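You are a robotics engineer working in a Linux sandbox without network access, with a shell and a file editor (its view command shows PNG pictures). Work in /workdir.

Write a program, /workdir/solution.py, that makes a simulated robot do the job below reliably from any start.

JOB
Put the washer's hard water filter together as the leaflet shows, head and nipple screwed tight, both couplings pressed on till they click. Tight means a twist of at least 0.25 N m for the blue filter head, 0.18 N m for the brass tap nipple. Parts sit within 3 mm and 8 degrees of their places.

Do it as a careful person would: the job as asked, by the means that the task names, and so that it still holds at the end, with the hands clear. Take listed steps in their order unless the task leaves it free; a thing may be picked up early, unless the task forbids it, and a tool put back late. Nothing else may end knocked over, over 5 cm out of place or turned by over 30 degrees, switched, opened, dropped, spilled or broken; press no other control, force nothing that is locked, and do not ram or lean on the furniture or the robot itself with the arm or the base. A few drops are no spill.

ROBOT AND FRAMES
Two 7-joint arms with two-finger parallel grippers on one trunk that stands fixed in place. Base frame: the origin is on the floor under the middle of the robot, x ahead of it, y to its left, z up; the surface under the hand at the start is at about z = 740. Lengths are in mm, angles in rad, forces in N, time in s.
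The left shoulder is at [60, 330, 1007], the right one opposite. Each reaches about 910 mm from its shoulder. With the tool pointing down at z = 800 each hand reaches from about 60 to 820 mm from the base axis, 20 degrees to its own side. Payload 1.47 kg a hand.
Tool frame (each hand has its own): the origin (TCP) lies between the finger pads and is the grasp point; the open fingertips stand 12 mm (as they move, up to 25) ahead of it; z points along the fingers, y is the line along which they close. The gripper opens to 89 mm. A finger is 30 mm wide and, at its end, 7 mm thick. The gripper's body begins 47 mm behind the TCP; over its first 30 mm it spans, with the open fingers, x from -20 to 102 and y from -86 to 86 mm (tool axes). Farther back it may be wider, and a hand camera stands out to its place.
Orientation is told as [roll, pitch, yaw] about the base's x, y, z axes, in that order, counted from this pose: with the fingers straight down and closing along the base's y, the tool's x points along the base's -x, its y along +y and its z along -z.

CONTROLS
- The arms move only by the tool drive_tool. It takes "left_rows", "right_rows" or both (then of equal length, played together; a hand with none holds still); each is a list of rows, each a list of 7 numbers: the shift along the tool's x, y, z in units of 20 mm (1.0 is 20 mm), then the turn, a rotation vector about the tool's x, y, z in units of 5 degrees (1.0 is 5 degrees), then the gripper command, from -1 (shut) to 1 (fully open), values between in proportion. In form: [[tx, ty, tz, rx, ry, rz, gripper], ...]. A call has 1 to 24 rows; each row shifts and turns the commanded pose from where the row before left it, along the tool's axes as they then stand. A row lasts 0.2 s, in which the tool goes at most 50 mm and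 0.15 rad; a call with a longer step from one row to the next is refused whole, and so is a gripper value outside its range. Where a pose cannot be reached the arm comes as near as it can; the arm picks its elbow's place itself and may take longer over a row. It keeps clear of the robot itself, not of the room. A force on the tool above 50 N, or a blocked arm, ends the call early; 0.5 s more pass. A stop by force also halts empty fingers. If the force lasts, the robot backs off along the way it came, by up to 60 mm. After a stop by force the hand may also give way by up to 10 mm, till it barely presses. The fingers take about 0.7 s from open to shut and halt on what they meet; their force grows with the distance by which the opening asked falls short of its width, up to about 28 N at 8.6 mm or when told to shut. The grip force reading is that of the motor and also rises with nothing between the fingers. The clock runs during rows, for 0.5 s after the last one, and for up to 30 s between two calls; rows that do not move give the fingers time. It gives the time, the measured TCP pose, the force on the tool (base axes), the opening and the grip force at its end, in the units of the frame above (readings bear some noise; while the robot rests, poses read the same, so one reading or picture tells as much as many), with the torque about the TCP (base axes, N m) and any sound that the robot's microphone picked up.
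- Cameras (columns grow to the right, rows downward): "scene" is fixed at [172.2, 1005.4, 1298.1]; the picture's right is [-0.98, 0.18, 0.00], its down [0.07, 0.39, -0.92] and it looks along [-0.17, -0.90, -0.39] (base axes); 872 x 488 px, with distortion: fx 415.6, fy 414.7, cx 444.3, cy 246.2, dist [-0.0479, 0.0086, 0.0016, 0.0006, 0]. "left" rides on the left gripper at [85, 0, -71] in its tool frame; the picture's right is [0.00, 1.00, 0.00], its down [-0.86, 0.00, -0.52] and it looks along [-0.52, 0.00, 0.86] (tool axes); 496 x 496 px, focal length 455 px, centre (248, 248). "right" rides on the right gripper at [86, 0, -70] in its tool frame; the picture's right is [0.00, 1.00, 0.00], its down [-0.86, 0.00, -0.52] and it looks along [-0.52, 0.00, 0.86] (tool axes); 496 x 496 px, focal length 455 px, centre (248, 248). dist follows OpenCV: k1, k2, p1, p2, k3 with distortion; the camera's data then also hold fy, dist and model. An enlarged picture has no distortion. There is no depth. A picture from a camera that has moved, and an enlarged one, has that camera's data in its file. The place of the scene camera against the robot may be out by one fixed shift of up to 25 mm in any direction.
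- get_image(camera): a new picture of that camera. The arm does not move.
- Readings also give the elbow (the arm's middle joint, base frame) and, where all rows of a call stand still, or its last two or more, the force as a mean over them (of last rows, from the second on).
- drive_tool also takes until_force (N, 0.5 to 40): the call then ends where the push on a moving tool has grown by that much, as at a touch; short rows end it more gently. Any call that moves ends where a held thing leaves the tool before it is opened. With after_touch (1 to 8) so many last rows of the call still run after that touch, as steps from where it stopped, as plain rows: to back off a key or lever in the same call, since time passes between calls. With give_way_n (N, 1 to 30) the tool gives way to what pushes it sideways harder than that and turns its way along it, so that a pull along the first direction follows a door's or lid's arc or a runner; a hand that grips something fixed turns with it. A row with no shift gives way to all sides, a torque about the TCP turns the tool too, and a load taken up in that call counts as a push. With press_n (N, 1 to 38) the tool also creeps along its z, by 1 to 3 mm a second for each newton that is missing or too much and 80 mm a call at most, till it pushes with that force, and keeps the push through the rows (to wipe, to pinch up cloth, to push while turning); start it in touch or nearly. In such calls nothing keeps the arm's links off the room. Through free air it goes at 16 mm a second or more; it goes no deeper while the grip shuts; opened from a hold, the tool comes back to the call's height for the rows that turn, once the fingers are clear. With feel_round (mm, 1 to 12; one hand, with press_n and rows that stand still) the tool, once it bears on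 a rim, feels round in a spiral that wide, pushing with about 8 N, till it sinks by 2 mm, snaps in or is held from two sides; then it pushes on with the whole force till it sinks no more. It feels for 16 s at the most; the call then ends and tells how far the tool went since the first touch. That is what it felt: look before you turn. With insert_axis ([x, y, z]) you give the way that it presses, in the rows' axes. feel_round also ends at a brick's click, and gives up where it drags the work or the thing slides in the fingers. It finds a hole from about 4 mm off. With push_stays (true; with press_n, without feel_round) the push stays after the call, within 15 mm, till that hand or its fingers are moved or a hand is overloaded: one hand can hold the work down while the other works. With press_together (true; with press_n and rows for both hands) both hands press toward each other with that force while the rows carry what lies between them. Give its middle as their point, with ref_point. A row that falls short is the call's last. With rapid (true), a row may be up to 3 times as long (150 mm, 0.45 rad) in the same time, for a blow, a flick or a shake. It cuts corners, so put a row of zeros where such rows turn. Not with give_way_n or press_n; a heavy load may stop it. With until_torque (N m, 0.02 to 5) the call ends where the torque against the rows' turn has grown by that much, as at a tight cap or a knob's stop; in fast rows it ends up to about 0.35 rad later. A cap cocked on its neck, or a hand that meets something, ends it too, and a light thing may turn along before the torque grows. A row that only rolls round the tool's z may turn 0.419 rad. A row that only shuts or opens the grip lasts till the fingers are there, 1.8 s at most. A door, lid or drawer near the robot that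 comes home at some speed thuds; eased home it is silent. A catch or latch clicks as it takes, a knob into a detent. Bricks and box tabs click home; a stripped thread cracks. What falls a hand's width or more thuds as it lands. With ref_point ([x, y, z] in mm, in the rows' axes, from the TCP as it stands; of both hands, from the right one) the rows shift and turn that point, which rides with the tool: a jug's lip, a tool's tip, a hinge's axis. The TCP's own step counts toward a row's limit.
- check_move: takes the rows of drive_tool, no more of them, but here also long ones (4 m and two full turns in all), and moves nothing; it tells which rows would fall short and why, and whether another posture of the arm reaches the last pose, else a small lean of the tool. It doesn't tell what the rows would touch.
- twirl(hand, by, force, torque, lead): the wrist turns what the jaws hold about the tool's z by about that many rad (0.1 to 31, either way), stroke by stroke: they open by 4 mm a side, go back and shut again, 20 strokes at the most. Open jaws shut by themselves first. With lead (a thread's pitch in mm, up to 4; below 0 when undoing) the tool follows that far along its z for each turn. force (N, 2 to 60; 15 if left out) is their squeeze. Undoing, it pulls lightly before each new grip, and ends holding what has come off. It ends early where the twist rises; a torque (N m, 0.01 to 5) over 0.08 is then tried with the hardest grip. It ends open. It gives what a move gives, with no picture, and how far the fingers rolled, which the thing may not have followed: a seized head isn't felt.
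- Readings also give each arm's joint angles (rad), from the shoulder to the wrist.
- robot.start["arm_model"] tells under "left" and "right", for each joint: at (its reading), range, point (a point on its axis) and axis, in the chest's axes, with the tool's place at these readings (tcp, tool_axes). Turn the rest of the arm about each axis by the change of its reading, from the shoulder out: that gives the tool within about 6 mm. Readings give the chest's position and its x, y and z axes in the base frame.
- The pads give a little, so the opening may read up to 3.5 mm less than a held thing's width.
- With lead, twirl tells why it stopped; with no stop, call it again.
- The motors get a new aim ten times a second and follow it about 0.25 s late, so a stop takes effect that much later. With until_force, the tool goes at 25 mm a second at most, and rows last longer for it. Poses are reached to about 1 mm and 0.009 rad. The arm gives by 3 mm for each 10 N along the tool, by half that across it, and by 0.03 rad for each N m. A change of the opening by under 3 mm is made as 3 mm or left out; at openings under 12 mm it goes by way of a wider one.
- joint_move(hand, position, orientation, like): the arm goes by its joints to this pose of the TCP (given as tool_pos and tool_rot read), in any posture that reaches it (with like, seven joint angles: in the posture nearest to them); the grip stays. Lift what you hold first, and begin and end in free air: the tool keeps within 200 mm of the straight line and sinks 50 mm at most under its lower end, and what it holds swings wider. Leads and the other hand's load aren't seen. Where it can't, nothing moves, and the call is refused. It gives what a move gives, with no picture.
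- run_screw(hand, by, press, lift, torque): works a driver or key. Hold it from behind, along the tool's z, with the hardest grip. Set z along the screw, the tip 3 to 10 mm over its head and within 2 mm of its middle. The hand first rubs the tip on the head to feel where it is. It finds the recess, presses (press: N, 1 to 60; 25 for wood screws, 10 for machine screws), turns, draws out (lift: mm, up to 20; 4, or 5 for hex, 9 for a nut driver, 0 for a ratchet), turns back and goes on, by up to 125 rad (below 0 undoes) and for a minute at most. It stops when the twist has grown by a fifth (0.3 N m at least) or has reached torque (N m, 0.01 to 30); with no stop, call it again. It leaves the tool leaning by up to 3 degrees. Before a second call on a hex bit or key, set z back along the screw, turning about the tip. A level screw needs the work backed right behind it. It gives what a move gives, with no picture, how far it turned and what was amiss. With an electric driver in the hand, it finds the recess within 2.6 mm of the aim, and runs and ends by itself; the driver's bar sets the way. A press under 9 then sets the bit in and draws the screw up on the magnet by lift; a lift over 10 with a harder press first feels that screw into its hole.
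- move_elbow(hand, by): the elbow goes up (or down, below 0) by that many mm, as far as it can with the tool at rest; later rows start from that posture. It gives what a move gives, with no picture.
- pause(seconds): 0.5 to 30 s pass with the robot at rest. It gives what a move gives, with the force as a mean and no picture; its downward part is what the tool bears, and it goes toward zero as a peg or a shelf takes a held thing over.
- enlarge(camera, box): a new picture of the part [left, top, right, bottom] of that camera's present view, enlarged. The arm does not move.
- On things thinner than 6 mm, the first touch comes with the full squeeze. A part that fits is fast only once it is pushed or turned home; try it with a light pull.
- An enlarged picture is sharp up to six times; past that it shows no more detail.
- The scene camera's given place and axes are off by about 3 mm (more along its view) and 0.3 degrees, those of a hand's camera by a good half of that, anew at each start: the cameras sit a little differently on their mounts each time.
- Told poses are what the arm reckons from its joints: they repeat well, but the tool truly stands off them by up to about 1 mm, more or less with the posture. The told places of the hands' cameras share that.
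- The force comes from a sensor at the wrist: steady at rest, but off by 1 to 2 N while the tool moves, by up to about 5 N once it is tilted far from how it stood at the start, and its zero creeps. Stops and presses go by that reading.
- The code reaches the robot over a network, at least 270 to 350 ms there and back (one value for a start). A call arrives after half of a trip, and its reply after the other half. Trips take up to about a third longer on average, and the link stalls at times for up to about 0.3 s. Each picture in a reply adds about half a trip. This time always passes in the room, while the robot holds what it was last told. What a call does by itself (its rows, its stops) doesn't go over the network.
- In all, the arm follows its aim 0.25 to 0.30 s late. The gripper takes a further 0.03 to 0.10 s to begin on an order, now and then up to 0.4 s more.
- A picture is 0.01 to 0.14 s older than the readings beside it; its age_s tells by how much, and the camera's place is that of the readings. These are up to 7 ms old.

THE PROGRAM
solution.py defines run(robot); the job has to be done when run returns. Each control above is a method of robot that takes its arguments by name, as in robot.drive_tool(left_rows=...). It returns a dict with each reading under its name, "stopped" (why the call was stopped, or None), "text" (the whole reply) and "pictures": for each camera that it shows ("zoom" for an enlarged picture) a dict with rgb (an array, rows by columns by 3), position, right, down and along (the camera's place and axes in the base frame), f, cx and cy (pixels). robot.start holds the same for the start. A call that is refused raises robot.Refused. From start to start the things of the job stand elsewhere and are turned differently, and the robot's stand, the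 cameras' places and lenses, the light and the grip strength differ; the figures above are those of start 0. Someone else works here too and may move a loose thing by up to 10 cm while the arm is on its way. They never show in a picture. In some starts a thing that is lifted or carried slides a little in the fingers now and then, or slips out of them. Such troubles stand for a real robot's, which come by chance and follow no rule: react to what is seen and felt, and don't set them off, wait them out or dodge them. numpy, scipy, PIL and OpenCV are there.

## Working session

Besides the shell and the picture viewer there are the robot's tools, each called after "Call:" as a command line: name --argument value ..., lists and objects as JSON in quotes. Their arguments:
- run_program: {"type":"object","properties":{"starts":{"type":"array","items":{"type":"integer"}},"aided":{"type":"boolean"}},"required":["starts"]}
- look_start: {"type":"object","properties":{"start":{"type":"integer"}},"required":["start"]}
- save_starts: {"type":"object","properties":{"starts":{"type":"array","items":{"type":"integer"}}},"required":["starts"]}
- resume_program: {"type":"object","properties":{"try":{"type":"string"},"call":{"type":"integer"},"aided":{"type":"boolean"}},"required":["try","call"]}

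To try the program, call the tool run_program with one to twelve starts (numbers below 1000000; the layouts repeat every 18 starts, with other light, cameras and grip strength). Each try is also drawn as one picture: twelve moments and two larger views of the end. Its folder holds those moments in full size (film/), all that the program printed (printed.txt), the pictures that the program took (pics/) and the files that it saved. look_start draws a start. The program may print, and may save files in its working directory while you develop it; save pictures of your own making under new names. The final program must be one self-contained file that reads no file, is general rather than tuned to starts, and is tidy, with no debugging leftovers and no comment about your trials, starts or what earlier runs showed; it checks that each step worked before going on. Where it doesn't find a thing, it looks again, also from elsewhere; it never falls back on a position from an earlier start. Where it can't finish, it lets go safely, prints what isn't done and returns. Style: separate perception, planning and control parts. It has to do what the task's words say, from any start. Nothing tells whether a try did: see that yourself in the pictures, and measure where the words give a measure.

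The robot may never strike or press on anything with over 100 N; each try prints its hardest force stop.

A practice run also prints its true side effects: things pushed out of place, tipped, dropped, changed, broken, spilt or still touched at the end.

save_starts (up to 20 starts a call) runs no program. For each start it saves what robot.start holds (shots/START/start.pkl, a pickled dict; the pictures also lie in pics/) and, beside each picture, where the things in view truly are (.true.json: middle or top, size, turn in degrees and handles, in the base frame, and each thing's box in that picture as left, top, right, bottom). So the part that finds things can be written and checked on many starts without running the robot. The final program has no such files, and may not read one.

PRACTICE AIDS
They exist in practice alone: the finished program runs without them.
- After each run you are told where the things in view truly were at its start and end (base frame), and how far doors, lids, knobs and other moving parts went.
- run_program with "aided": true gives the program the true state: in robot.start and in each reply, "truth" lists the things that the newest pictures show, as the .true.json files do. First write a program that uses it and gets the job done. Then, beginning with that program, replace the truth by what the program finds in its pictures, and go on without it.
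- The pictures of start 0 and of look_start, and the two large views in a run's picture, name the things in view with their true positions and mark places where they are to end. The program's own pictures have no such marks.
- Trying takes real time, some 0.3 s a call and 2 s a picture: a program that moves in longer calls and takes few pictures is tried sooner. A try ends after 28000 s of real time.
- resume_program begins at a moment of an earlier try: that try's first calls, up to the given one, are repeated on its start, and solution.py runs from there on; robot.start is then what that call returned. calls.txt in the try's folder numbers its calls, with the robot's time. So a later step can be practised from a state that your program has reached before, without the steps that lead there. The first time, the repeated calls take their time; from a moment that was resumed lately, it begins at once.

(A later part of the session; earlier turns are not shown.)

```bash
cd /workdir; cat src/0_head.py src/1_parts.py
```

```text
"""Put the washer's hard water filter together, in the order of its leaflet.

Sections: geometry, the parts, perception, planning, control, the job.
Lengths are in mm and angles in rad; places are in the base frame unless said otherwise.
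"""
from collections import Counter
from contextlib import suppress
from dataclasses import dataclass, field, replace
from functools import cached_property, lru_cache
from itertools import cycle, islice, product
from operator import attrgetter

import cv2
import numpy as np
from scipy import ndimage
from scipy.optimize import least_squares
from scipy.spatial.transform import Rotation

# =====================================================================================
# Geometry
# =====================================================================================

TABLE = 740.0
UP = np.array([0.0, 0.0, 1.0])
TOOL_DOWN = np.diag([-1.0, 1.0, -1.0])
DEG = np.pi / 180
HEADINGS = np.arange(0, 360, 15) * DEG


class Trouble(Exception):
    """Something did not go as planned; the step may be tried again."""


class NoWay(Trouble):
    """The planner finds no way to do it."""


class Hidden(Trouble):
    """What marks a seat does not show in the picture."""


class Replan(Trouble):
    """A close look showed a thing otherwise than it was planned for."""


def unit(v):
    v = np.asarray(v, float)
    return v / np.maximum(np.linalg.norm(v, axis=-1, keepdims=True), 1e-12)


def level(heading):
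    """The level unit vector with this heading."""
    return np.array([np.cos(heading), np.sin(heading), 0.0])


def heading_of(v):
    return float(np.arctan2(v[1], v[0]))


def wrap(angle):
    return (angle + np.pi) % (2 * np.pi) - np.pi


def at_height(point, z):
    return np.array([point[0], point[1], z], float)


def level_distance(a, b):
    return float(np.hypot(a[0] - b[0], a[1] - b[1]))


def turn(rotation_vector):
    return Rotation.from_rotvec(rotation_vector).as_matrix()


def turn_between(start, end):
    """The rotation vector, in base axes, that takes one orientation to another."""
    return Rotation.from_matrix(end @ start.T).as_rotvec()


def angle_between(a, b):
    return float(np.arccos(np.clip(unit(a) @ unit(b), -1, 1)))


@dataclass(frozen=True)
class Pose:
    """A place and an orientation, whose columns are the x, y and z axes."""

    p: np.ndarray
    R: np.ndarray

    def __matmul__(self, other):
        return Pose(self.p + self.R @ other.p, self.R @ other.R)

    def inverse(self):
        return Pose(-self.R.T @ self.p, self.R.T)

    def apply(self, points):
        return self.p + np.asarray(points, float) @ self.R.T

    def shifted(self, by):
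        return Pose(self.p + by, self.R)

    def rolled(self, angle):
        return Pose(self.p, self.R @ turn(angle * UP))

    @property
    def z(self):
        return self.R[:, 2]


def tilted(heading, tilt=0.0):
    """The orientation whose z axis leans by `tilt` from the vertical toward `heading`."""
    return turn(heading * UP) @ turn([0.0, tilt, 0.0])


def tool_axes(heading, lean=0.0, side=0.0):
    """A tool that points down with its camera toward `heading`.

    With `lean` the hand leans toward its camera, with `side` toward one of its fingers.
    """
    return tilted(heading, lean) @ turn([np.pi + side, 0.0, 0.0])


def finger_reach(opening):
    """How far the fingertips stand ahead of the TCP; they swing on parallel links."""
    return np.sqrt(55.0 ** 2 - (np.asarray(opening) / 2 - 9.04) ** 2) - 30.04


# =====================================================================================
# The parts
# =====================================================================================

PAINTS = ("blue", "green", "red", "orange", "brass", "yellow", "white", "steel", "grey", "black", "wood")
BLUE, GREEN, RED, ORANGE, BRASS, YELLOW, WHITE, STEEL, GREY, BLACK, WOOD = range(len(PAINTS))
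ANY = -1


@dataclass
class Features:
    """What a shape shows to an eye: points on edges, on painted faces and just outside it."""

    edges: np.ndarray
    tangents: np.ndarray
    faces: np.ndarray
    paints: np.ndarray
    fringe: np.ndarray

    def moved(self, pose):
        return Features(pose.apply(self.edges), self.tangents @ pose.R.T,
                        pose.apply(self.faces), self.paints, pose.apply(self.fringe))

    def kept(self, test):
        edge, face = test(self.edges), test(self.faces)
        return Features(self.edges[edge], self.tangents[edge], self.faces[face], self.paints[face],
                        self.fringe[test(self.fringe)])

    @staticmethod
    def joined(pieces):
        return Features(*(np.concatenate(arrays) for arrays in zip(*(vars(p).values() for p in pieces))))


class Solid:
    """A solid of revolution about z.

    Its outline is a loop of (radius, height, paint): outward along the bottom, up the outside
    and back. The paint is that of the face which starts at that corner.
    """

    GRID = 0.1
    STEPS = np.concatenate([np.arange(0.5, 4, 0.5), np.arange(4, 64, 1.2)])

    def __init__(self, *outline):
        self.corners = np.array([corner[:2] for corner in outline], float)
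        self.paints = np.array([corner[2] for corner in outline])
        self.sides = np.roll(self.corners, -1, 0) - self.corners
        self.normals = unit(self.sides[:, ::-1] * [1, -1])
        self.radius, self.height = self.corners.max(0)
        self.belly = self.corners[self.corners[:, 0] == self.radius, 1].mean()  # the height at which it is widest
        self.filled = np.zeros((int(self.height / self.GRID) + 20, int(self.radius / self.GRID) + 20), np.uint8)
        cv2.fillPoly(self.filled, [np.round((self.corners + [0, 1]) / self.GRID).astype(np.int32)], 1)
        self.filled = cv2.erode(self.filled, np.ones((3, 3), np.uint8))

    def contains(self, points):
        rows = np.clip((points[..., 2] + 1) / self.GRID + 0.5, 0, self.filled.shape[0] - 1)
        columns = np.minimum(np.hypot(points[..., 0], points[..., 1]) / self.GRID + 0.5, self.filled.shape[1] - 1)
        return self.filled[rows.astype(int), columns.astype(int)] > 0

    def hides(self, points, eye, steps=STEPS):
        """Which points lie behind the solid; all in its own frame."""
        return self.contains(points[:, None] + unit(eye - points)[:, None] * steps[:, None]).any(1)

    def depth_below(self, axis):
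        """How far the solid reaches below its origin when its axis points this way."""
        return float(np.max(self.corners[:, 0] * np.hypot(axis[0], axis[1]) - self.corners[:, 1] * axis[2]))

    def features(self, pose, eye):
        sight = eye - pose.p
        across = unit(np.cross(pose.z, sight + 1e-6))
        facing = Pose(pose.p, np.column_stack([np.cross(across, pose.z), across, pose.z]))
        bearing = round(angle_between(sight, pose.z) / (2 * DEG))
        return self._seen_from(bearing, round(8 * np.log(np.linalg.norm(sight)))).moved(facing)

    @lru_cache(maxsize=4000)
    def _seen_from(self, bearing, remoteness):
        eye = np.exp(remoteness / 8) * np.array([np.sin(2 * DEG * bearing) + 1e-6, 0, np.cos(2 * DEG * bearing)])
        edges, tangents = self._edges(eye)
        faces, paints = self._faces(eye)
        middle = UP * self.height / 2
        outward = unit(np.cross(tangents, eye - edges))
        outward *= np.sign(np.sum(outward * (edges - middle), 1))[:, None]
        fringe = (edges + 3 * outward)[::2]
        fringe = fringe[~self.hides(fringe, eye, np.arange(-60, 60, 1.0))]
        return Features(edges, tangents, faces, paints, fringe).kept(lambda points: ~self.hides(points, eye))

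    def _facing(self, side, radius, height, angles, eye):
        return self.normals[side, 0] * (eye[0] * np.cos(angles) - radius) + self.normals[side, 1] * (eye[2] - height)

    @staticmethod
    def around(radius, height, angles):
        return np.stack(np.broadcast_arrays(radius * np.cos(angles), radius * np.sin(angles), height), -1)

    def _edges(self, eye, spacing=1.3):
        points, tangents = [], []
        for i, (radius, height) in enumerate(self.corners):
            if radius > 1:
                angles = np.linspace(0, 2 * np.pi, int(2 * np.pi * radius / spacing), endpoint=False)
                before, after = (self._facing(side, radius, height, angles, eye) > 0 for side in (i - 1, i))
                sharp = self.normals[i - 1] @ self.normals[i] < 0.8 or self.paints[i - 1] != self.paints[i]
                angles = angles[(before ^ after) | (before & after & sharp)]
                points.append(self.around(radius, height, angles))
                tangents.append(self.around(1.0, 0.0, angles + np.pi / 2))
            (outward, upward), length = self.normals[i], np.linalg.norm(self.sides[i])
            if outward > 0.1 and length > 1.5:
                cosine = (outward * radius - upward * (eye[2] - height)) / (outward * eye[0])
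                for angle in (np.arccos(cosine), -np.arccos(cosine)) if abs(cosine) < 1 else ():
                    along = self.corners[i] + np.arange(spacing / 2, length, spacing)[:, None] * unit(self.sides[i])
                    points.append(self.around(along[:, 0], along[:, 1], angle))
                    tangents.append(self.around(*unit(self.sides[i]), np.full(len(along), angle)))
        return np.concatenate(points), np.concatenate(tangents)

    def _faces(self, eye, count=900):
        areas = (self.corners[:, 0] + self.sides[:, 0] / 2) * np.linalg.norm(self.sides, axis=1)
        chance = np.random.default_rng(0)
        side = chance.choice(len(areas), count, p=areas / areas.sum())
        radius, height = (self.corners[side] + chance.uniform(0.1, 0.9, (count, 1)) * self.sides[side]).T
        angles = chance.uniform(0, 2 * np.pi, count)
        seen = self._facing(side, radius, height, angles, eye) > chance.random(count) * np.linalg.norm(eye)
        seen &= self.paints[side] != ANY
        return self.around(radius, height, angles)[seen], self.paints[side][seen]


def bossed_disc(paint):
    return Solid((5.6, 0, paint), (19, 0, paint), (19, 2.8, paint), (9, 2.8, paint), (9, 12, paint), (5.6, 12, ANY))


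def cartridge(height, paint, side):
    return Solid((6.2, 0, paint), (18.5, 0, side), (18.5, height, paint), (6.2, height, ANY),
                 (5.5, height - 1, ANY), (5.5, 1, ANY))


def coupling(collar, body):
    return Solid((7.6, 0, collar), (13.2, 0, collar), (13.2, 17, collar), (11.1, 17, body), (11.1, 27, body),
                 (6.3, 31, body), (6.6, 36, body), (5.9, 46, body), (4, 46, ANY), (4, 18, ANY), (7.6, 18, ANY))


@dataclass(frozen=True, eq=False)
class Part:
    """A part of the filter. Its origin is the middle of its bottom face, as it is to be fitted."""

    name: str
    shape: Solid
    key_paint: int
    width: float = 0.0  # between the fingers when it is taken upright
    tips: float = 0.0  # height of the fingertips over its origin in that grip
    girth: float = 0.0  # between the fingers when it is taken lying
    lies_at: tuple = ()  # tilts at which it can rest on its side
    lands_at: tuple = ()  # tilts at which it can rest on its top, as after a fall
    reversible: bool = False


STRAINER = Part("steel strainer", bossed_disc(STEEL), STEEL, 18.0, 5.5, 38.0, (), (np.pi,))
WHITE_CARTRIDGE = Part("white cartridge", cartridge(36, WHITE, STEEL), WHITE, 37.0, 22.0, 37.0, (90 * DEG,),
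                       reversible=True)
DIVIDER = Part("green divider", bossed_disc(GREEN), GREEN, 18.0, 5.5, 38.0, (), (np.pi,))
ORANGE_CARTRIDGE = Part("orange cartridge", cartridge(26, ORANGE, ORANGE), ORANGE, 37.0, 13.0, 37.0, (90 * DEG,),
                        reversible=True)
RING = Part("sealing ring", Solid((23.8, 0, BLACK), (27.5, 0, BLACK), (27.5, 5, BLACK), (23.8, 5, BLACK)),
            BLACK, 9.0, -0.5, reversible=True)
HEAD = Part("filter head", Solid((23.5, 0, BLUE), (27.5, 0, BLUE), (27.5, 18.4, BLUE), (25.8, 20, BLUE),
                                 (14.6, 20, BLUE), (14.6, 31, BLUE), (11.2, 31, BLUE), (10.5, 30, BLUE),
                                 (10.5, 20, ANY), (0, 20, ANY), (0, 14, ANY), (23.5, 14, BLUE)),
            BLUE, 55.0, 4.0, 55.0, (), (132 * DEG, np.pi))
WASHER = Part("screen washer", Solid((0, 0, RED), (9.9, 0, RED), (9.9, 2.9, RED), (5.7, 2.9, ANY), (5.7, 11, ANY),
                                     (4.6, 13, ANY), (2.5, 14, ANY), (0, 14, ANY)),
              RED, 11.4, 5.5, 19.8, (112 * DEG,))
NIPPLE = Part("tap nipple", Solid((4, 0, BRASS), (9.9, 0, BRASS), (9.9, 11, BRASS), (14, 11, BRASS),
                                  (14, 21.6, BRASS), (7, 21.6, BRASS), (7, 36.8, BRASS), (5.8, 38, BRASS),
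                                  (4, 38, ANY)),
              BRASS, 28.0, 12.0, 28.0, (92 * DEG, 114 * DEG, 70 * DEG))
YELLOW_COUPLING = Part("yellow coupling", coupling(YELLOW, STEEL), YELLOW, 22.2, 18.5, 26.4, (100 * DEG,))
GREY_COUPLING = Part("grey coupling", coupling(GREY, GREY), GREY, 22.2, 18.5, 26.4, (100 * DEG,))

REST_HEIGHT, REST_RADIUS = 13.0, 36.0
RING_BORE, NECK_RADIUS = 23.8, 23.0
RING_WALL = 23.4  # from the ring's middle to the middle of a grip on its wall
BASE_HEIGHT, BASE_HALF_WIDTH, BASE_BACK, BASE_FRONT = 12.0, 29.0, -34.0, 74.0
SPIGOT_PLACE, SPIGOT_TOP = 56.0, 28.0
FLANGE_HEIGHT, ROD_HEIGHT, NECK_TOP, PORT_TOP = 83.0, 98.8, 102.0, 122.0
SPIGOT = Part("spigot", Solid((0, 0, ANY), (7, 0, BLUE), (7, 14.8, BLUE), (5.8, 16, BLUE), (3.8, 16, BLACK),
                              (0, 16, ANY)), WOOD)
FLANGE = Part("flange", Solid((23, 0, BLUE), (27.5, 0, BLUE), (27.5, 3, BLUE), (23, 3, ANY)), BLUE)
ROD = Part("rod", Solid((0, 0, ANY), (5, 0, ANY), (5, 1, WHITE), (3.2, 3, WHITE), (0, 3, ANY)), WHITE)
TUBE = Solid((0, 0, ANY), (23, 0, ANY), (23, 72, ANY), (0, 72, ANY))


class BowlShape:
    """The bowl: its origin is under the tube's axis and its x axis points to the spigot."""

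    radius, height = 27.5, NECK_TOP

    def __init__(self):
        angles = np.linspace(0, np.pi / 2, 14)
        corners = [(BASE_FRONT, 1, 20.0), (BASE_BACK, 1, 14.0), (BASE_BACK, -1, 14.0), (BASE_FRONT, -1, 20.0)]
        loop = np.concatenate([
            np.array([x - np.sign(x) * r, y * (BASE_HALF_WIDTH - r), 0]) + Solid.around(r, 0.0, angles + i * np.pi / 2)
            for i, (x, y, r) in enumerate(corners)])
        loop = np.vstack([loop, loop[:1]])
        lengths = np.concatenate([[0], np.cumsum(np.linalg.norm(np.diff(loop, axis=0), axis=1))])
        self.rim = np.column_stack([np.interp(np.arange(0, lengths[-1], 1.6), lengths, c) for c in loop.T])
        self.along = unit(np.roll(self.rim, -1, 0) - np.roll(self.rim, 1, 0))
        self.deck = np.array([(x, y, BASE_HEIGHT) for x in np.arange(-26, 66, 5.0) for y in np.arange(-22.5, 23, 5)])

    def features(self, pose, eye):
        eye = pose.inverse().apply(eye)
        outward = np.cross(self.along, UP)
        near = np.sum(outward * (eye - self.rim), 1) > 0
        outline = self.rim + np.where(near, 0.5, BASE_HEIGHT - 0.5)[:, None] * UP
        base = Features(outline, self.along, self.deck, np.full(len(self.deck), BLUE), (outline + 4 * outward)[::2])
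        foot = UP * BASE_HEIGHT
        spigot = SPIGOT.shape.features(Pose(foot + [SPIGOT_PLACE, 0, 0], np.eye(3)), eye)
        low = Features.joined([base, replace(spigot, fringe=spigot.fringe[:0])])
        low = low.kept(lambda points: ~TUBE.hides(points - foot, eye - foot, np.arange(0, 150, 3.0)))
        flange = FLANGE.shape.features(Pose(UP * FLANGE_HEIGHT, np.eye(3)), eye)
        return Features.joined([low, replace(flange, fringe=flange.fringe[:0])]).moved(pose)


BOWL = Part("filter bowl", BowlShape(), BLUE, 55.0, 74.0)


@dataclass(frozen=True)
class Step:
    """A step of the leaflet. The heights are those of the part's origin over the table."""

    part: Part
    mouth: float  # where it meets the rim of its seat
    lodged: float  # how far the hand can lower it without force
    home: float
    pitch: float = 0.0  # of its thread
    twist: float = 0.0  # N m to tighten it with
    clicks: bool = False

    @property
    def drops_in(self):
        """Whether the part falls into a hollow when it is let go."""
        return not (self.pitch or self.clicks or self.part is RING)


LEAFLET = (
    Step(STRAINER, NECK_TOP, NECK_TOP - STRAINER.tips, 12.0),
    Step(WHITE_CARTRIDGE, NECK_TOP, NECK_TOP - WHITE_CARTRIDGE.tips, 24.0),
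    Step(DIVIDER, NECK_TOP, NECK_TOP - DIVIDER.tips, 60.0),
    Step(ORANGE_CARTRIDGE, NECK_TOP, NECK_TOP - ORANGE_CARTRIDGE.tips, 72.0),
    Step(RING, NECK_TOP, NECK_TOP - RING.tips, 86.0),
    Step(HEAD, NECK_TOP, 100.0, 91.0, pitch=3.0, twist=0.45),
    Step(WASHER, PORT_TOP, PORT_TOP - WASHER.tips, 110.5),
    Step(NIPPLE, PORT_TOP, 120.0, 113.0, pitch=1.8, twist=0.3),
    Step(YELLOW_COUPLING, 151.0, 146.0, 135.0, clicks=True),
    Step(GREY_COUPLING, SPIGOT_TOP, 23.0, 12.0, clicks=True),
)


@dataclass(frozen=True)
class Thing:
    """A part where it is believed to be; `match` tells how well a picture bore that out."""

    part: Part
    pose: Pose
    match: float = 0.0

    @property
    def middle(self):
        return self.pose.p + self.pose.z * self.part.shape.height / 2

    @property
    def tilt(self):
        return angle_between(self.pose.z, UP)

    @property
    def upright(self):
        return self.tilt < 30 * DEG

    @property
    def capsized(self):
        return self.tilt > 125 * DEG

    @property
    def raised(self):
        """Whether a ring lies on its rest, not on the table."""
        return self.pose.p[2] > TABLE + REST_HEIGHT / 2

    @property
    def propped(self):
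        """Whether this is the bowl with its base on some other thing."""
        return self.part is BOWL and (self.tilt > 3 * DEG or self.pose.p[2] > TABLE + 4)

    @property
    def heading(self):
        """Where the top of a thing on the table leans to, or where the bowl's spigot is."""
        return heading_of(np.cross(self.pose.R[:, 1], UP))
```

```bash
cd /workdir; cat src/2_perception.py
```

```text
# =====================================================================================
# Perception
# =====================================================================================

WOOD_COLOUR = np.array([180.0, 160.0, 131.0])
USUAL_BRIGHTNESS = 128.0  # of the wood in a picture
EDGE_BINS = 8
SURE_MATCH, GOOD_MATCH, FAIR_MATCH, POOR_MATCH = 0.62, 0.5, 0.35, 0.2
CLEARLY_BETTER = 0.07
BY_MATCH = attrgetter("match")


def ramp(value, zero, one):
    return np.clip((value - zero) / (one - zero), 0, 1)


def band(value, low, high, soft):
    return ramp(value, low - soft, low) * ramp(value, high + soft, high)


def paint_maps(rgb):
    """How much each pixel looks like each paint, in a picture balanced on the table's wood."""
    hue, chroma, light = cv2.split(cv2.cvtColor(rgb / np.float32(WOOD_COLOUR[0]), cv2.COLOR_RGB2HSV))
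    hue = (hue + 60) % 360 - 60
    neutral = ramp(chroma, 0.21, 0.13)
    bright = ramp(light, 1.15, 1.3) * ramp(chroma, 0.25, 0.35)
    vivid = np.maximum(ramp(chroma, 0.38, 0.52), bright)
    maps = {
        BLUE: band(hue, 190, 225, 20) * ramp(chroma, 0.08, 0.22),
        GREEN: band(hue, 100, 160, 25) * ramp(chroma, 0.08, 0.2),
        RED: band(hue, -15, 9, 8) * ramp(chroma, 0.25, 0.42),
        ORANGE: band(hue, 20, 40, 8) * vivid + 0.8 * band(hue, 48, 52, 8) * bright,
        BRASS: band(hue, 35, 56, 7) * vivid,
        YELLOW: band(hue, 41, 62, 6) * vivid * ramp(light, 0.15, 0.6),
        WHITE: neutral * ramp(light, 0.7, 1.15),
        STEEL: np.maximum(neutral, ramp(chroma, 0.4, 0.3) * ramp(light, 0.7, 0.45) * 0.7),
        GREY: ramp(chroma, 0.24, 0.14) * band(light, 0.3, 0.8, 0.3),
        BLACK: ramp(light, 0.7, 0.4) * ramp(chroma, 0.42, 0.28),
        WOOD: band(hue, 28, 48, 8) * band(chroma, 0.23, 0.36, 0.07) * band(light, 0.45, 1.4, 0.15),
    }
    return np.clip([maps[paint] for paint in range(len(PAINTS))], 0, 1).astype(np.float32)


def finger_boxes(opening):
    """The corners of boxes round the fingers and their links, in the tool frame."""
    tip, inner = finger_reach(opening), opening / 2
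    spans = [((-16, 16), (inner - 0.3, inner + 8), (tip + 1, tip - 12)),
             ((-16, 16), (inner - 0.3, inner + 15), (tip - 10, tip - 38)),
             ((-12, 12), (inner + 3, inner + 45), (tip - 30, -60))]
    return [np.array(list(product(*span))) * [1, side, 1] for span in spans for side in (1, -1)]


def camera_pose(picture):
    axes = np.column_stack([picture["right"], picture["down"], picture["along"]])
    return Pose(np.array(picture["position"], float), Rotation.from_matrix(axes).as_matrix())


class Lens:
    """What has been learnt about one hand's camera: its colour cast and how it truly sits."""

    PLACE = np.array([85.15, 0.0, -70.15])  # in the tool frame
    MOUNT_SPREAD = np.array([1.5, 1.5, 2.2, 0.003, 0.003, 0.003])

    def __init__(self, picture, tool):
        self.mount = Pose(self.PLACE, tool.R.T @ camera_pose(picture).R)
        self.offsets = []  # of the camera's told places from where the tool's readings put it
        self.focal, self.size = picture["f"], picture["rgb"].shape[0]
        self.centre = np.array([picture["cx"], picture["cy"]])
        self.cast = None
        self.error = np.zeros(6)
        self.calibrated = False

    @staticmethod
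    def corrected(camera, error):
        return camera @ Pose(error[:3], turn(error[3:]))

    def pose_in(self, picture, tool):
        """The camera's pose for this picture, brought into line with the tool's readings."""
        told = camera_pose(picture)
        self.offsets.append(told.p - tool.apply(self.PLACE))
        return told.shifted(-np.median(self.offsets, axis=0))

    def box_round(self, tool, point, radius):
        """The part of the camera's view that shows a ball round this point."""
        seen = (tool @ self.mount).inverse().apply(point)
        half = np.clip(self.focal * radius / seen[2], self.size / 12, self.size / 2)
        x, y = np.clip(self.centre + self.focal * seen[:2] / seen[2], half, self.size - half)
        return [float(v) for v in (x - half, y - half, x + half, y + half)]

    def learn_cast(self, picture):
        """Take the colour cast from a picture whose middle shows mostly table."""
        middle = slice(self.size // 4, 3 * self.size // 4)
        cast = WOOD_COLOUR / np.median(picture["rgb"][middle, middle, :3], axis=(0, 1))
        self.cast = cast / cast[1]

    def calibrate(self, sightings):
        """Find the mounting error that makes views of one point agree; return what is left, in mm."""
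        rays = [view.camera.inverse().apply(point) for view, point in sightings]
        height = sightings[0][1][2]

        def misfits(unknowns):
            cameras = [self.corrected(view.told, unknowns[:6]) for view, _ in sightings]
            return np.concatenate([(camera.p + camera.R @ ray * (height - camera.p[2]) / (camera.R @ ray)[2])[:2]
                                   - unknowns[6:] for camera, ray in zip(cameras, rays)])

        best = least_squares(lambda x: np.concatenate([misfits(x) / 0.15, x[:6] / self.MOUNT_SPREAD]),
                             np.concatenate([np.zeros(6), sightings[0][1][:2]]), x_scale="jac").x
        left_over = float(np.abs(misfits(best)).max())
        if left_over < 0.6:
            self.error, self.calibrated = best[:6], True
        return left_over


class View:
    """One picture of a hand's camera, made ready for matching shapes near `focus`."""

    MARGIN = 90

    def __init__(self, picture, lens, tool, opening, focus):
        self.told = lens.pose_in(picture, tool)
        self.tool = self.told @ lens.mount.inverse()
        self.camera = lens.corrected(self.told, lens.error)
        self.eye = self.camera.p
        self.focal, self.centre = picture["f"], np.array([picture["cx"], picture["cy"]]) - 0.5
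        self.scale = self.focal / np.linalg.norm(focus - self.eye)
        rgb = np.asarray(picture["rgb"], np.float32)[..., :3]
        self.clear = np.ones(rgb.shape[:2], np.uint8)
        for box in finger_boxes(opening):
            self.cover(self.tool.apply(box), 0.0 if lens.calibrated else 2.5)
        self.rgb = self._balanced(rgb * lens.cast.astype(np.float32))
        self.shrink = min(1.0, 1.6 / self.scale)

    def _balanced(self, rgb):
        sample = rgb[::4, ::4]
        hue, chroma, light = cv2.split(cv2.cvtColor(sample, cv2.COLOR_RGB2HSV))
        wood = (self.clear[::4, ::4] > 0) & (hue > 25) & (hue < 50) & (chroma > 0.2) & (chroma < 0.4) & (light > 40)
        trust = ramp(wood.mean(), 0.03, 0.3)
        brightness = USUAL_BRIGHTNESS + (trust * (np.percentile(light[wood], 60) - USUAL_BRIGHTNESS) if trust else 0.0)
        return rgb * np.float32(WOOD_COLOUR[0] / brightness)

    def project(self, points):
        seen = (points - self.eye) @ self.camera.R
        return self.centre + self.focal * seen[..., :2] / np.maximum(seen[..., 2:], 1.0)

    def on_level(self, pixels, z):
        flat = (np.asarray(pixels, float) - self.centre) / self.focal
        rays = np.concatenate([flat, np.ones(flat.shape[:-1] + (1,))], -1) @ self.camera.R.T
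        return self.eye + rays * (z - self.eye[2]) / np.minimum(rays[..., 2:], -0.05)

    def cover(self, points, margin=0.0):
        """Leave out the region in which these points lie."""
        points = np.concatenate([points + margin * side * axis for axis in self.camera.R.T[:2] for side in (1, -1)])
        cv2.fillConvexPoly(self.clear, cv2.convexHull(np.round(self.project(points)).astype(np.int32)), 0)

    def shows(self, points):
        pixels = np.round(self.project(points)).astype(int)
        inside = ((pixels >= 2) & (pixels < len(self.clear) - 2)).all(-1)
        pixels = pixels * inside[..., None]
        return inside & (self.clear[pixels[..., 1], pixels[..., 0]] > 0)

    def _shrunk(self, image):
        return cv2.resize(image, None, fx=self.shrink, fy=self.shrink, interpolation=cv2.INTER_AREA)

    def small(self, points):
        """Where points fall in the reduced maps."""
        return (self.project(points) + 0.5) * self.shrink - 0.5

    @cached_property
    def tone(self):
        return cv2.GaussianBlur(np.sqrt(self.rgb), (0, 0), 1.0)

    @cached_property
    def paints(self):
        return paint_maps(cv2.GaussianBlur(self._shrunk(self.rgb), (0, 0), 0.6))

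    @cached_property
    def darkness(self):
        return ramp(self._shrunk(self.rgb)[..., 1], 150, 60)

    @cached_property
    def clear_small(self):
        return self._shrunk(self.clear.astype(np.float32)) > 0.9

    @cached_property
    def evidence(self):
        """Maps of paints and of edges in each direction, framed by a margin that tells nothing."""
        tone = cv2.GaussianBlur(np.sqrt(self._shrunk(self.rgb)), (0, 0), 0.7)
        gx, gy = (cv2.Sobel(tone, cv2.CV_32F, *order) / 8 for order in ((1, 0), (0, 1)))
        directions = np.arange(EDGE_BINS) * np.pi / EDGE_BINS
        slopes = [np.linalg.norm(gx * np.cos(a) + gy * np.sin(a), axis=2) for a in directions]
        whole = np.sqrt((gx ** 2 + gy ** 2).sum(2))
        edges = [cv2.GaussianBlur((slope ** 2 / (whole ** 2 + 0.12)) ** 2, (0, 0), 0.6) for slope in slopes]
        maps = np.where(self.clear_small, np.concatenate([self.paints, edges]), 0.25).astype(np.float32)
        return np.pad(maps, ((0, 0), (self.MARGIN,) * 2, (self.MARGIN,) * 2), constant_values=0.25)

    def edge_normals(self, features):
        pixels = self.project(features.edges)
        return pixels, unit(self.project(features.edges + 0.1 * features.tangents) - pixels)[:, ::-1] * [1, -1]

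    def nearest_edges(self, pixels, normals, reach):
        """Distance along each normal to the clearest edge within reach, and its contrast."""
        steps = np.arange(-np.ceil(reach) - 1.5, np.ceil(reach) + 1.6, 0.5)
        line = (pixels[:, None] + normals[:, None] * steps[:, None]).astype(np.float32)
        tones = cv2.remap(self.tone, line[..., 0], line[..., 1], cv2.INTER_LINEAR, borderMode=cv2.BORDER_REPLICATE)
        contrast, steps = np.linalg.norm(tones[:, 4:] - tones[:, :-4], axis=2), steps[2:-2]
        left, middle, right = contrast[:, :-2], contrast[:, 1:-1], contrast[:, 2:]
        peaks = middle * ((middle >= left) & (middle > right))
        row, best = np.arange(len(pixels)), np.argmax(peaks * np.exp(-(steps[1:-1] / reach) ** 2), 1)
        left, middle, right = left[row, best], middle[row, best], right[row, best]
        offset = np.clip(0.25 * (right - left) / np.maximum(2 * middle - left - right, 1e-6), -0.25, 0.25)
        return steps[1:-1][best] + offset, peaks[row, best]


def match_shifts(view, thing, shifts):
    """How well the thing, moved by each of the shifts, explains the picture (0 to 1)."""
    features = thing.part.shape.features(thing.pose, view.eye)
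    if not len(features.faces) or not len(features.edges):
        return np.zeros(len(shifts))
    maps = view.evidence
    size = maps.shape[1]
    moves = np.round(view.small(thing.middle + shifts) - view.small(thing.middle)).astype(int)

    def mean_at(points, layers):
        pixels = np.round(view.small(points)).astype(int) + view.MARGIN
        places = np.clip(pixels + moves[:, None], 0, size - 1)
        return maps.ravel()[(layers * size + places[..., 1]) * size + places[..., 0]].mean(1)

    normals = view.edge_normals(features)[1]
    directions = np.round(np.arctan2(normals[:, 1], normals[:, 0]) * EDGE_BINS / np.pi).astype(int) % EDGE_BINS
    thin = slice(None, None, 1 + len(normals) // 150)
    outline = mean_at(features.edges[thin], len(PAINTS) + directions[thin])
    paint = mean_at(features.faces, features.paints)
    apart = 1 - mean_at(features.fringe, thing.part.key_paint) if len(features.fringe) else 1.0
    return np.sqrt(outline * paint * apart)


def best_match(view, guesses, reach, step=1.5, axes=np.eye(3)[:2]):
    """The best of the guesses, each tried at all shifts along the axes within reach."""
    offsets = np.arange(-round(reach / step), round(reach / step) + 1) * step
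    shifts = np.array(list(product(offsets, repeat=len(axes)))) @ axes
    best = replace(guesses[0], match=0.0)
    for guess in guesses:
        scores = match_shifts(view, guess, shifts)
        if scores.max() > best.match:
            best = Thing(guess.part, guess.pose.shifted(shifts[scores.argmax()]), float(scores.max()))
    return best


def refine(view, thing, freedom, axes=np.eye(3)):
    """Fit the thing's edges to the picture.

    `freedom` gives the expected error of three shifts along `axes` and three turns about them.
    """
    change = np.zeros(6)
    middle, pose = thing.middle, thing.pose
    for reach in (2.5, 1.8, 1.2, 0.8, 0.6, 0.5):
        features = thing.part.shape.features(pose, view.eye).kept(view.shows)
        if len(features.edges) < 20:
            return replace(thing, match=0.0)
        pixels, normals = view.edge_normals(features)
        distances, contrast = view.nearest_edges(pixels, normals, max(1.5, reach * view.scale))
        motions = list(axes.T) + [np.cross(axis, features.edges - middle) for axis in axes.T]
        slopes = np.column_stack([np.sum((view.project(features.edges + 1e-3 * m) - pixels) * normals, 1) * 1e3
                                  for m in motions])
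        spread, step = max(0.7, 0.25 * reach * view.scale), np.zeros(6)
        prior = 1 / np.maximum(freedom, 1e-5) ** 2
        for _ in range(4):
            weights = 0.1 * np.minimum(contrast / 0.8, 1) ** 2 / (spread ** 2 + (distances - slopes @ step) ** 2)
            step = np.linalg.solve(slopes.T * weights @ slopes + np.diag(prior),
                                   slopes.T @ (weights * distances) - prior * change)
        change += step
        rotation = turn(axes @ change[3:])
        pose = Pose(middle + axes @ change[:3] + rotation @ (thing.pose.p - middle), rotation @ thing.pose.R)
    fitted = Thing(thing.part, pose)
    return replace(fitted, match=float(match_shifts(view, fitted, np.zeros((1, 3)))[0]))


def resting(part, place, heading, tilt, floor=TABLE):
    """The part at rest on a level floor, with its middle over this place."""
    axes = tilted(heading, tilt)
    if part is BOWL:
        return Thing(part, Pose(at_height(place, floor), axes))
    origin = place - axes[:, 2] * part.shape.height / 2
    return Thing(part, Pose(at_height(origin, floor + part.shape.depth_below(axes[:, 2])), axes))


def come_to_rest(thing):
    """A thing that is let go on the table stays as it is, or rocks over its rim on to its foot."""
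    part = thing.part
    if part is BOWL or any(abs(thing.tilt - tilt) < 10 * DEG for tilt in part.lies_at + part.lands_at):
        return thing
    return resting(part, thing.pose.p - part.shape.radius * (1 - np.cos(thing.tilt)) * level(thing.heading), 0.0, 0.0)


def ways_to_rest(part, view, spot, fallen):
    """All the ways in which the part could rest so as to show its key paint at this pixel."""
    if part is BOWL:
        centre = view.on_level(spot, TABLE + BASE_HEIGHT)
        return [resting(part, centre - 25 * level(h), h, 0.0) for h in HEADINGS]
    floors = (TABLE + REST_HEIGHT, TABLE) if part is RING else (TABLE,)
    ways = [(0.0, 0.0, floor) for floor in floors]
    for tilt in part.lies_at + part.lands_at * fallen:
        distinct = 1 if tilt == np.pi else len(HEADINGS) // (1 + part.reversible)
        ways += [(heading, tilt, TABLE) for heading in HEADINGS[:distinct]]
    guesses = []
    for way in ways:
        guess = resting(part, np.zeros(3), *way)
        guesses.append(resting(part, view.on_level(spot, guess.middle[2]), *way))
    return guesses


def ways_to_be_propped(view, spot):
    """The bowl with one edge of its base on the table and the other on something, showing its deck at this pixel."""
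    guesses = []
    for heading, pivot, tilt in product(HEADINGS, HEADINGS[::3], np.array([12, 24, 36]) * DEG):
        axes = tilted(heading) @ turn(tilt * level(pivot))
        pose = Pose(UP * (TABLE - (BOWL.shape.rim @ axes[2]).min()), axes)
        deck = pose.apply([25, 0, BASE_HEIGHT])
        guesses.append(Thing(BOWL, pose.shifted(view.on_level(spot, deck[2]) - deck)))
    return guesses


def settle(view, thing):
    """Refine a thing in the ways that its support leaves free."""
    for _ in range(3):
        if thing.propped:
            thing = refine(view, thing, np.array([5, 5, 5, 0.1, 0.1, 0.1]))
    if thing.propped:
        return thing
    if thing.part is BOWL:
        return refine(view, resting(BOWL, thing.pose.p, thing.heading, 0.0), np.array([5, 5, 0, 0, 0, 0.2]))
    if abs(thing.pose.z[2]) > 0.99:
        return refine(view, thing, np.array([5, 5, 0, 0, 0, 0]))
    return refine(view, thing, np.array([5, 5, 0.3, 0, 0.05, 0.2]), tilted(heading_of(thing.pose.z)))


def likely_spots(view, part, allowed, count=3):
    """Pixels round which the part's key paint stands out from the table."""
    size = view.scale * view.shrink * (38 if part is BOWL else part.shape.radius)
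    paint = view.darkness if part is RING else view.paints[part.key_paint]
    inside, around = (cv2.GaussianBlur(paint * view.clear_small, (0, 0), k * size) for k in (0.55, 1.6))
    response = inside - 0.8 * around
    on_wood = cv2.GaussianBlur(view.paints[WOOD], (0, 0), size + 12 * view.scale * view.shrink) > 0.25
    peak = response == ndimage.maximum_filter(response, int(size) | 1)
    rows, columns = np.nonzero(peak & (response > 0.025) & on_wood)
    spots = (np.column_stack([columns, rows]) + 0.5) / view.shrink - 0.5
    spots = spots[np.argsort(-response[rows, columns])]
    return [spot for spot in spots if allowed(view.on_level(spot, TABLE + 10))][:count]


def best_settled(view, guesses, reach, finalists=3):
    """The best of the guesses once each is shifted within reach and the likeliest are refined."""
    step = 4.3 if guesses[0].part is BOWL else 2.0
    rough = sorted((best_match(view, [guess], reach, step) for guess in guesses), key=BY_MATCH, reverse=True)
    return max([settle(view, best_match(view, [thing], step, 0.7)) for thing in rough[:finalists]
                if thing.match >= 0.6 * rough[0].match], key=BY_MATCH)


def detect_at(view, part, spot, fallen=False, reach=14.0):
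    """The best way in which the part could rest within reach of this pixel."""
    seen = best_settled(view, ways_to_rest(part, view, spot, fallen), reach)
    if part is BOWL and fallen and seen.match < SURE_MATCH:
        propped = best_settled(view, ways_to_be_propped(view, spot), reach, 10)
        return propped if propped.match > seen.match + CLEARLY_BETTER else seen
    return seen


def detect(view, part, allowed, fallen):
    """Places where the picture seems to show the part. The thin ring may lie beside a darker thing."""
    reach = {BOWL: 30.0, RING: 60.0}.get(part, 14.0)
    return [detect_at(view, part, spot, fallen, reach) for spot in likely_spots(view, part, allowed)]


def identify(view, guess, parts, fallen):
    """Which of the parts an enlarged view shows where this one was guessed."""
    spot = view.project(guess.middle)
    rivals = [recheck(view, guess, fallen)]
    if guess.part is not BOWL:
        rivals += [detect_at(view, part, spot, reach=26.0 if fallen else 14.0)
                   for part in parts if part is not guess.part]
    return max(rivals, key=BY_MATCH)


def recheck(view, thing, fallen=True):
    """The thing as this picture shows it, if it is still about where it was."""
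    if thing.part is BOWL:
        turned = [Thing(BOWL, thing.pose.rolled(angle * DEG)) for angle in (0, -6, 6)]
        as_before = refine(view, thing, np.array([1.0, 1.0, 0, 0, 0, 0.02]))
        afresh, margin = settle(view, best_match(view, turned, 9.0, 1.0)), 0.04
    else:
        as_before = settle(view, best_match(view, [thing], 9.0, 1.0))
        afresh = detect_at(view, thing.part, view.project(thing.middle), fallen)
        margin = CLEARLY_BETTER if abs(afresh.tilt - as_before.tilt) > 45 * DEG else 0.02
    return afresh if afresh.match > as_before.match + margin else as_before


def fit_landmark(view, landmark):
    """Where an upright part of the filter is, at its known height."""
    return refine(view, best_match(view, [landmark], 5.0, 0.7), np.array([3.0, 3.0, 0, 0, 0, 0]))


def fit_droop(view, load):
    """How a ring hangs from the fingers that hold its wall."""
    grip = UP * finger_reach(RING.width)
    droops = np.arange(-24, 25, 1.5) * DEG
    hangs = [Pose(grip, turn([droop, 0, 0])) @ load.pose.shifted(-grip) for droop in droops]
    matches = np.array([best_match(view, [Thing(RING, view.tool @ hang)], 1.5, 0.5, view.tool.R.T[:2]).match
                        for hang in hangs])
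    best = np.argmax(matches - 0.5 * np.minimum(np.abs(droops), 0.1))
    return Thing(RING, hangs[best], float(matches[best]))


def fit_in_hand(view, load):
    """Where a held part sits between the fingers: a little aside, or sunk along their pads."""
    if load.part is RING:
        return fit_droop(view, load)
    expected = Thing(load.part, view.tool @ load.pose)
    sight, across = unit(expected.middle - view.eye), view.tool.R[:, 1]
    axes = np.column_stack([unit(np.cross(across, sight)), across, sight])
    sunk = best_match(view, [replace(expected, pose=expected.pose.shifted(-4 * UP))], 9.0, 0.5, UP[None])
    kept, sunk = (refine(view, guess, np.array([1.0, 0.2, 2.0, 0.0, 0.01, 0.0]), axes) for guess in (expected, sunk))
    best = sunk if sunk.match > kept.match + CLEARLY_BETTER else kept
    aside, down = (np.linalg.solve(np.column_stack([way, across, sight]), best.middle - expected.middle)[0] * way
                   for way in (unit(np.cross(across, UP)), UP))
    shift = aside if np.linalg.norm(aside) < 1.8 else down
    return Thing(load.part, view.tool.inverse() @ expected.pose.shifted(shift), best.match)


def paint_share(view, points, paint):
    """How much of this paint the picture shows at these points."""
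    columns, rows = np.round(view.small(points[view.shows(points)])).astype(int).T
    return float(view.paints[paint][rows, columns].sum()) / max(len(rows), 1)


def shows_paint(view, thing):
    """Whether the picture has the thing's key paint where it should be."""
    features = thing.part.shape.features(thing.pose, view.eye)
    return paint_share(view, features.faces[features.paints == thing.part.key_paint], thing.part.key_paint) > 0.25


def shows_ribs(view, strainer):
    """Whether light and dark alternate round the strainer's disc, half of which the flange may hide."""
    circle = strainer.pose.apply(Solid.around(15.0, 2.8, np.arange(0, 360, 4) * DEG))
    pixels = np.round(view.project(circle)).astype(int)
    tones = view.tone[..., 1][tuple(np.clip(pixels, 0, len(view.tone) - 1).T[::-1])]
    return np.percentile(np.abs(np.diff(tones)), 70) > 0.38


def fit_height(view, thing, low, high):
    """The part, kept on its upright axis, at the height between these that suits the picture best."""
    middle = Thing(thing.part, Pose(at_height(thing.pose.p, TABLE + (low + high) / 2), thing.pose.R))
    rises = np.arange(low - high, high - low + 1, 8.0) / 2
    guesses = [replace(middle, pose=middle.pose.shifted(UP * rise)) for rise in rises]
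    up_and_across = np.array([UP, unit(np.cross(UP, view.eye - middle.middle))])
    return refine(view, best_match(view, guesses, 3.0, 0.5, up_and_across), np.array([0.3, 0.3, 2.0, 0.01, 0.01, 0.0]))


def fit_ring(view, home):
    """The ring as it lies on its flange, is wedged aslant on the neck, hangs from it or rests on the rim."""
    across = unit(np.cross(UP, view.eye - home.middle))

    def by_flanks(ring):
        top = ring.pose.apply(Solid.around(25.6, 5.0, np.arange(0, 360, 3) * DEG))
        top = top[np.argsort(top @ across)]
        black = np.mean([paint_share(view, flank, BLACK) for flank in (top[:15], top[-15:])])
        return replace(ring, match=ring.match * float(ramp(black, 0.1, 0.8)))

    def fitted(ways, freedom):
        poses = [Pose(at_height(home.pose.p + aside * level(heading), TABLE + height), tilted(heading, tilt * DEG))
                 for height, aside, tilt in ways for heading in (HEADINGS if tilt else [0.0])]
        guesses = sorted((by_flanks(best_match(view, [Thing(RING, pose)], 3.0, 1.0)) for pose in poses), key=BY_MATCH)
        return [by_flanks(refine(view, guess, np.array(freedom))) for guess in guesses[-4:]]

    askew = [(NECK_TOP, 0, 0), (93.5, 0, 12), (94.5, 0, 16), (94.5, 0, 21),
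             (94, 5, 30), (93.5, 8, 39), (93, 10, 47), (92.5, 11, 55)]
    return max(fitted([(home.pose.p[2] - TABLE, 0, 0)], [1.0, 1.0, 1.0, 0.01, 0.01, 0.0])
               + fitted(askew, [1.5, 1.5, 1.5, 0.08, 0.08, 0.08]), key=BY_MATCH)


class Room:
    """The table as the pictures show it: its near edge, the wall at its right and what stands on it."""

    CELL = 5.0
    XS, YS = np.arange(150, 1000, CELL), np.arange(-750, 460, CELL)
    LEAFLET_LEAN = 33 * DEG

    def __init__(self):
        self.cells = np.stack(np.broadcast_arrays(self.XS[:, None], self.YS, TABLE), -1)
        self.colours = []
        self.near, self.wall, self.doubt = 250.0, -490.0, 90.0
        self.back = np.full(len(self.YS), 2000.0)
        self.clutter = []

    def add(self, view):
        pixels = view.project(self.cells).astype(np.float32)
        colour = cv2.remap(cv2.blur(view.rgb, (3, 3)), pixels[..., 0], pixels[..., 1], cv2.INTER_LINEAR)
        self.colours.append(np.where(view.shows(self.cells)[..., None], colour, np.nan))

    @staticmethod
    def _rise(places, layers, within):
        """Where, along the first axis of the layers, the values rise most."""
        steps = np.ma.masked_invalid(np.concatenate([layer[3:] - layer[:-3] for layer in layers], 1))
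        rises = np.ma.median(steps, axis=1).filled(0.0) * (steps.count(1) > 20)
        middles = (places[3:] + places[:-3]) / 2
        return float(middles[np.argmax(np.convolve(rises, np.ones(3), "same") * within(middles))])

    def measure(self, things):
        """Work out the bounds; every thing that was found lies inside them."""
        places = np.array([thing.middle[:2] for thing in things])
        self.doubt = 5.0
        light = [np.log(colour[:, self.YS > -450, 0] + 5) for colour in self.colours]
        self.near = self._rise(self.XS, light, lambda x: x < places[:, 0].min() - 15)
        warmth = [np.log((colour[..., 1] + 5) / (colour[..., 2] + 5))[self.XS > self.near + 20].T
                  for colour in self.colours]
        self.wall = self._rise(self.YS, warmth, lambda y: y < places[:, 1].min() - 15)
        wood = np.max([paint_maps(np.nan_to_num(colour))[WOOD] for colour in self.colours], 0)
        seen = np.any([np.isfinite(colour[..., 0]) for colour in self.colours], 0)
        apart = np.linalg.norm(self.cells[:, :, None, :2] - places, axis=-1).min(-1)
        other = (wood < 0.35) & seen & (apart > 45) & (self.XS[:, None] > self.near + 25) & (self.YS > self.wall + 30)
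        solid = ndimage.binary_closing(other, np.ones((3, 3))) | ~seen
        large = other & ndimage.binary_opening(solid, np.ones((14, 14)))
        large = ndimage.binary_opening(large, np.ones((3, 14)))
        self.back = ndimage.minimum_filter1d(np.where(large, self.XS[:, None], 2000.0).min(0), 13)
        small = ndimage.binary_opening(other & (apart > 110) & (self.XS[:, None] < self.back - 20), np.ones((3, 3)))
        self.clutter = [(*self.cells[box].mean((0, 1))[:2], self.CELL * np.hypot(*small[box].shape) / 2, TABLE + 40)
                        for box in ndimage.find_objects(ndimage.label(small)[0])]

    def behind(self, points):
        return np.interp(points[..., 1], self.YS, self.back)

    def clearance(self, points):
        """Distance to the wall, or to the leaflet that leans back from its foot."""
        leaflet = ((self.behind(points) - points[..., 0]) * np.cos(self.LEAFLET_LEAN)
                   + (points[..., 2] - TABLE) * np.sin(self.LEAFLET_LEAN))
        return np.minimum(points[..., 1] - self.wall, leaflet)

    def holds(self, point):
        """Whether a part may lie here."""
        return self.inset(point) > -self.doubt and point[0] < min(self.behind(point) - 8, 830) and point[1] < 400

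    def inset(self, points):
        """How far inside the table's bounds the points lie."""
        x, y = points[..., 0], points[..., 1]
        return np.minimum.reduce([x - self.near, y - self.wall, self.behind(points) - x])
```

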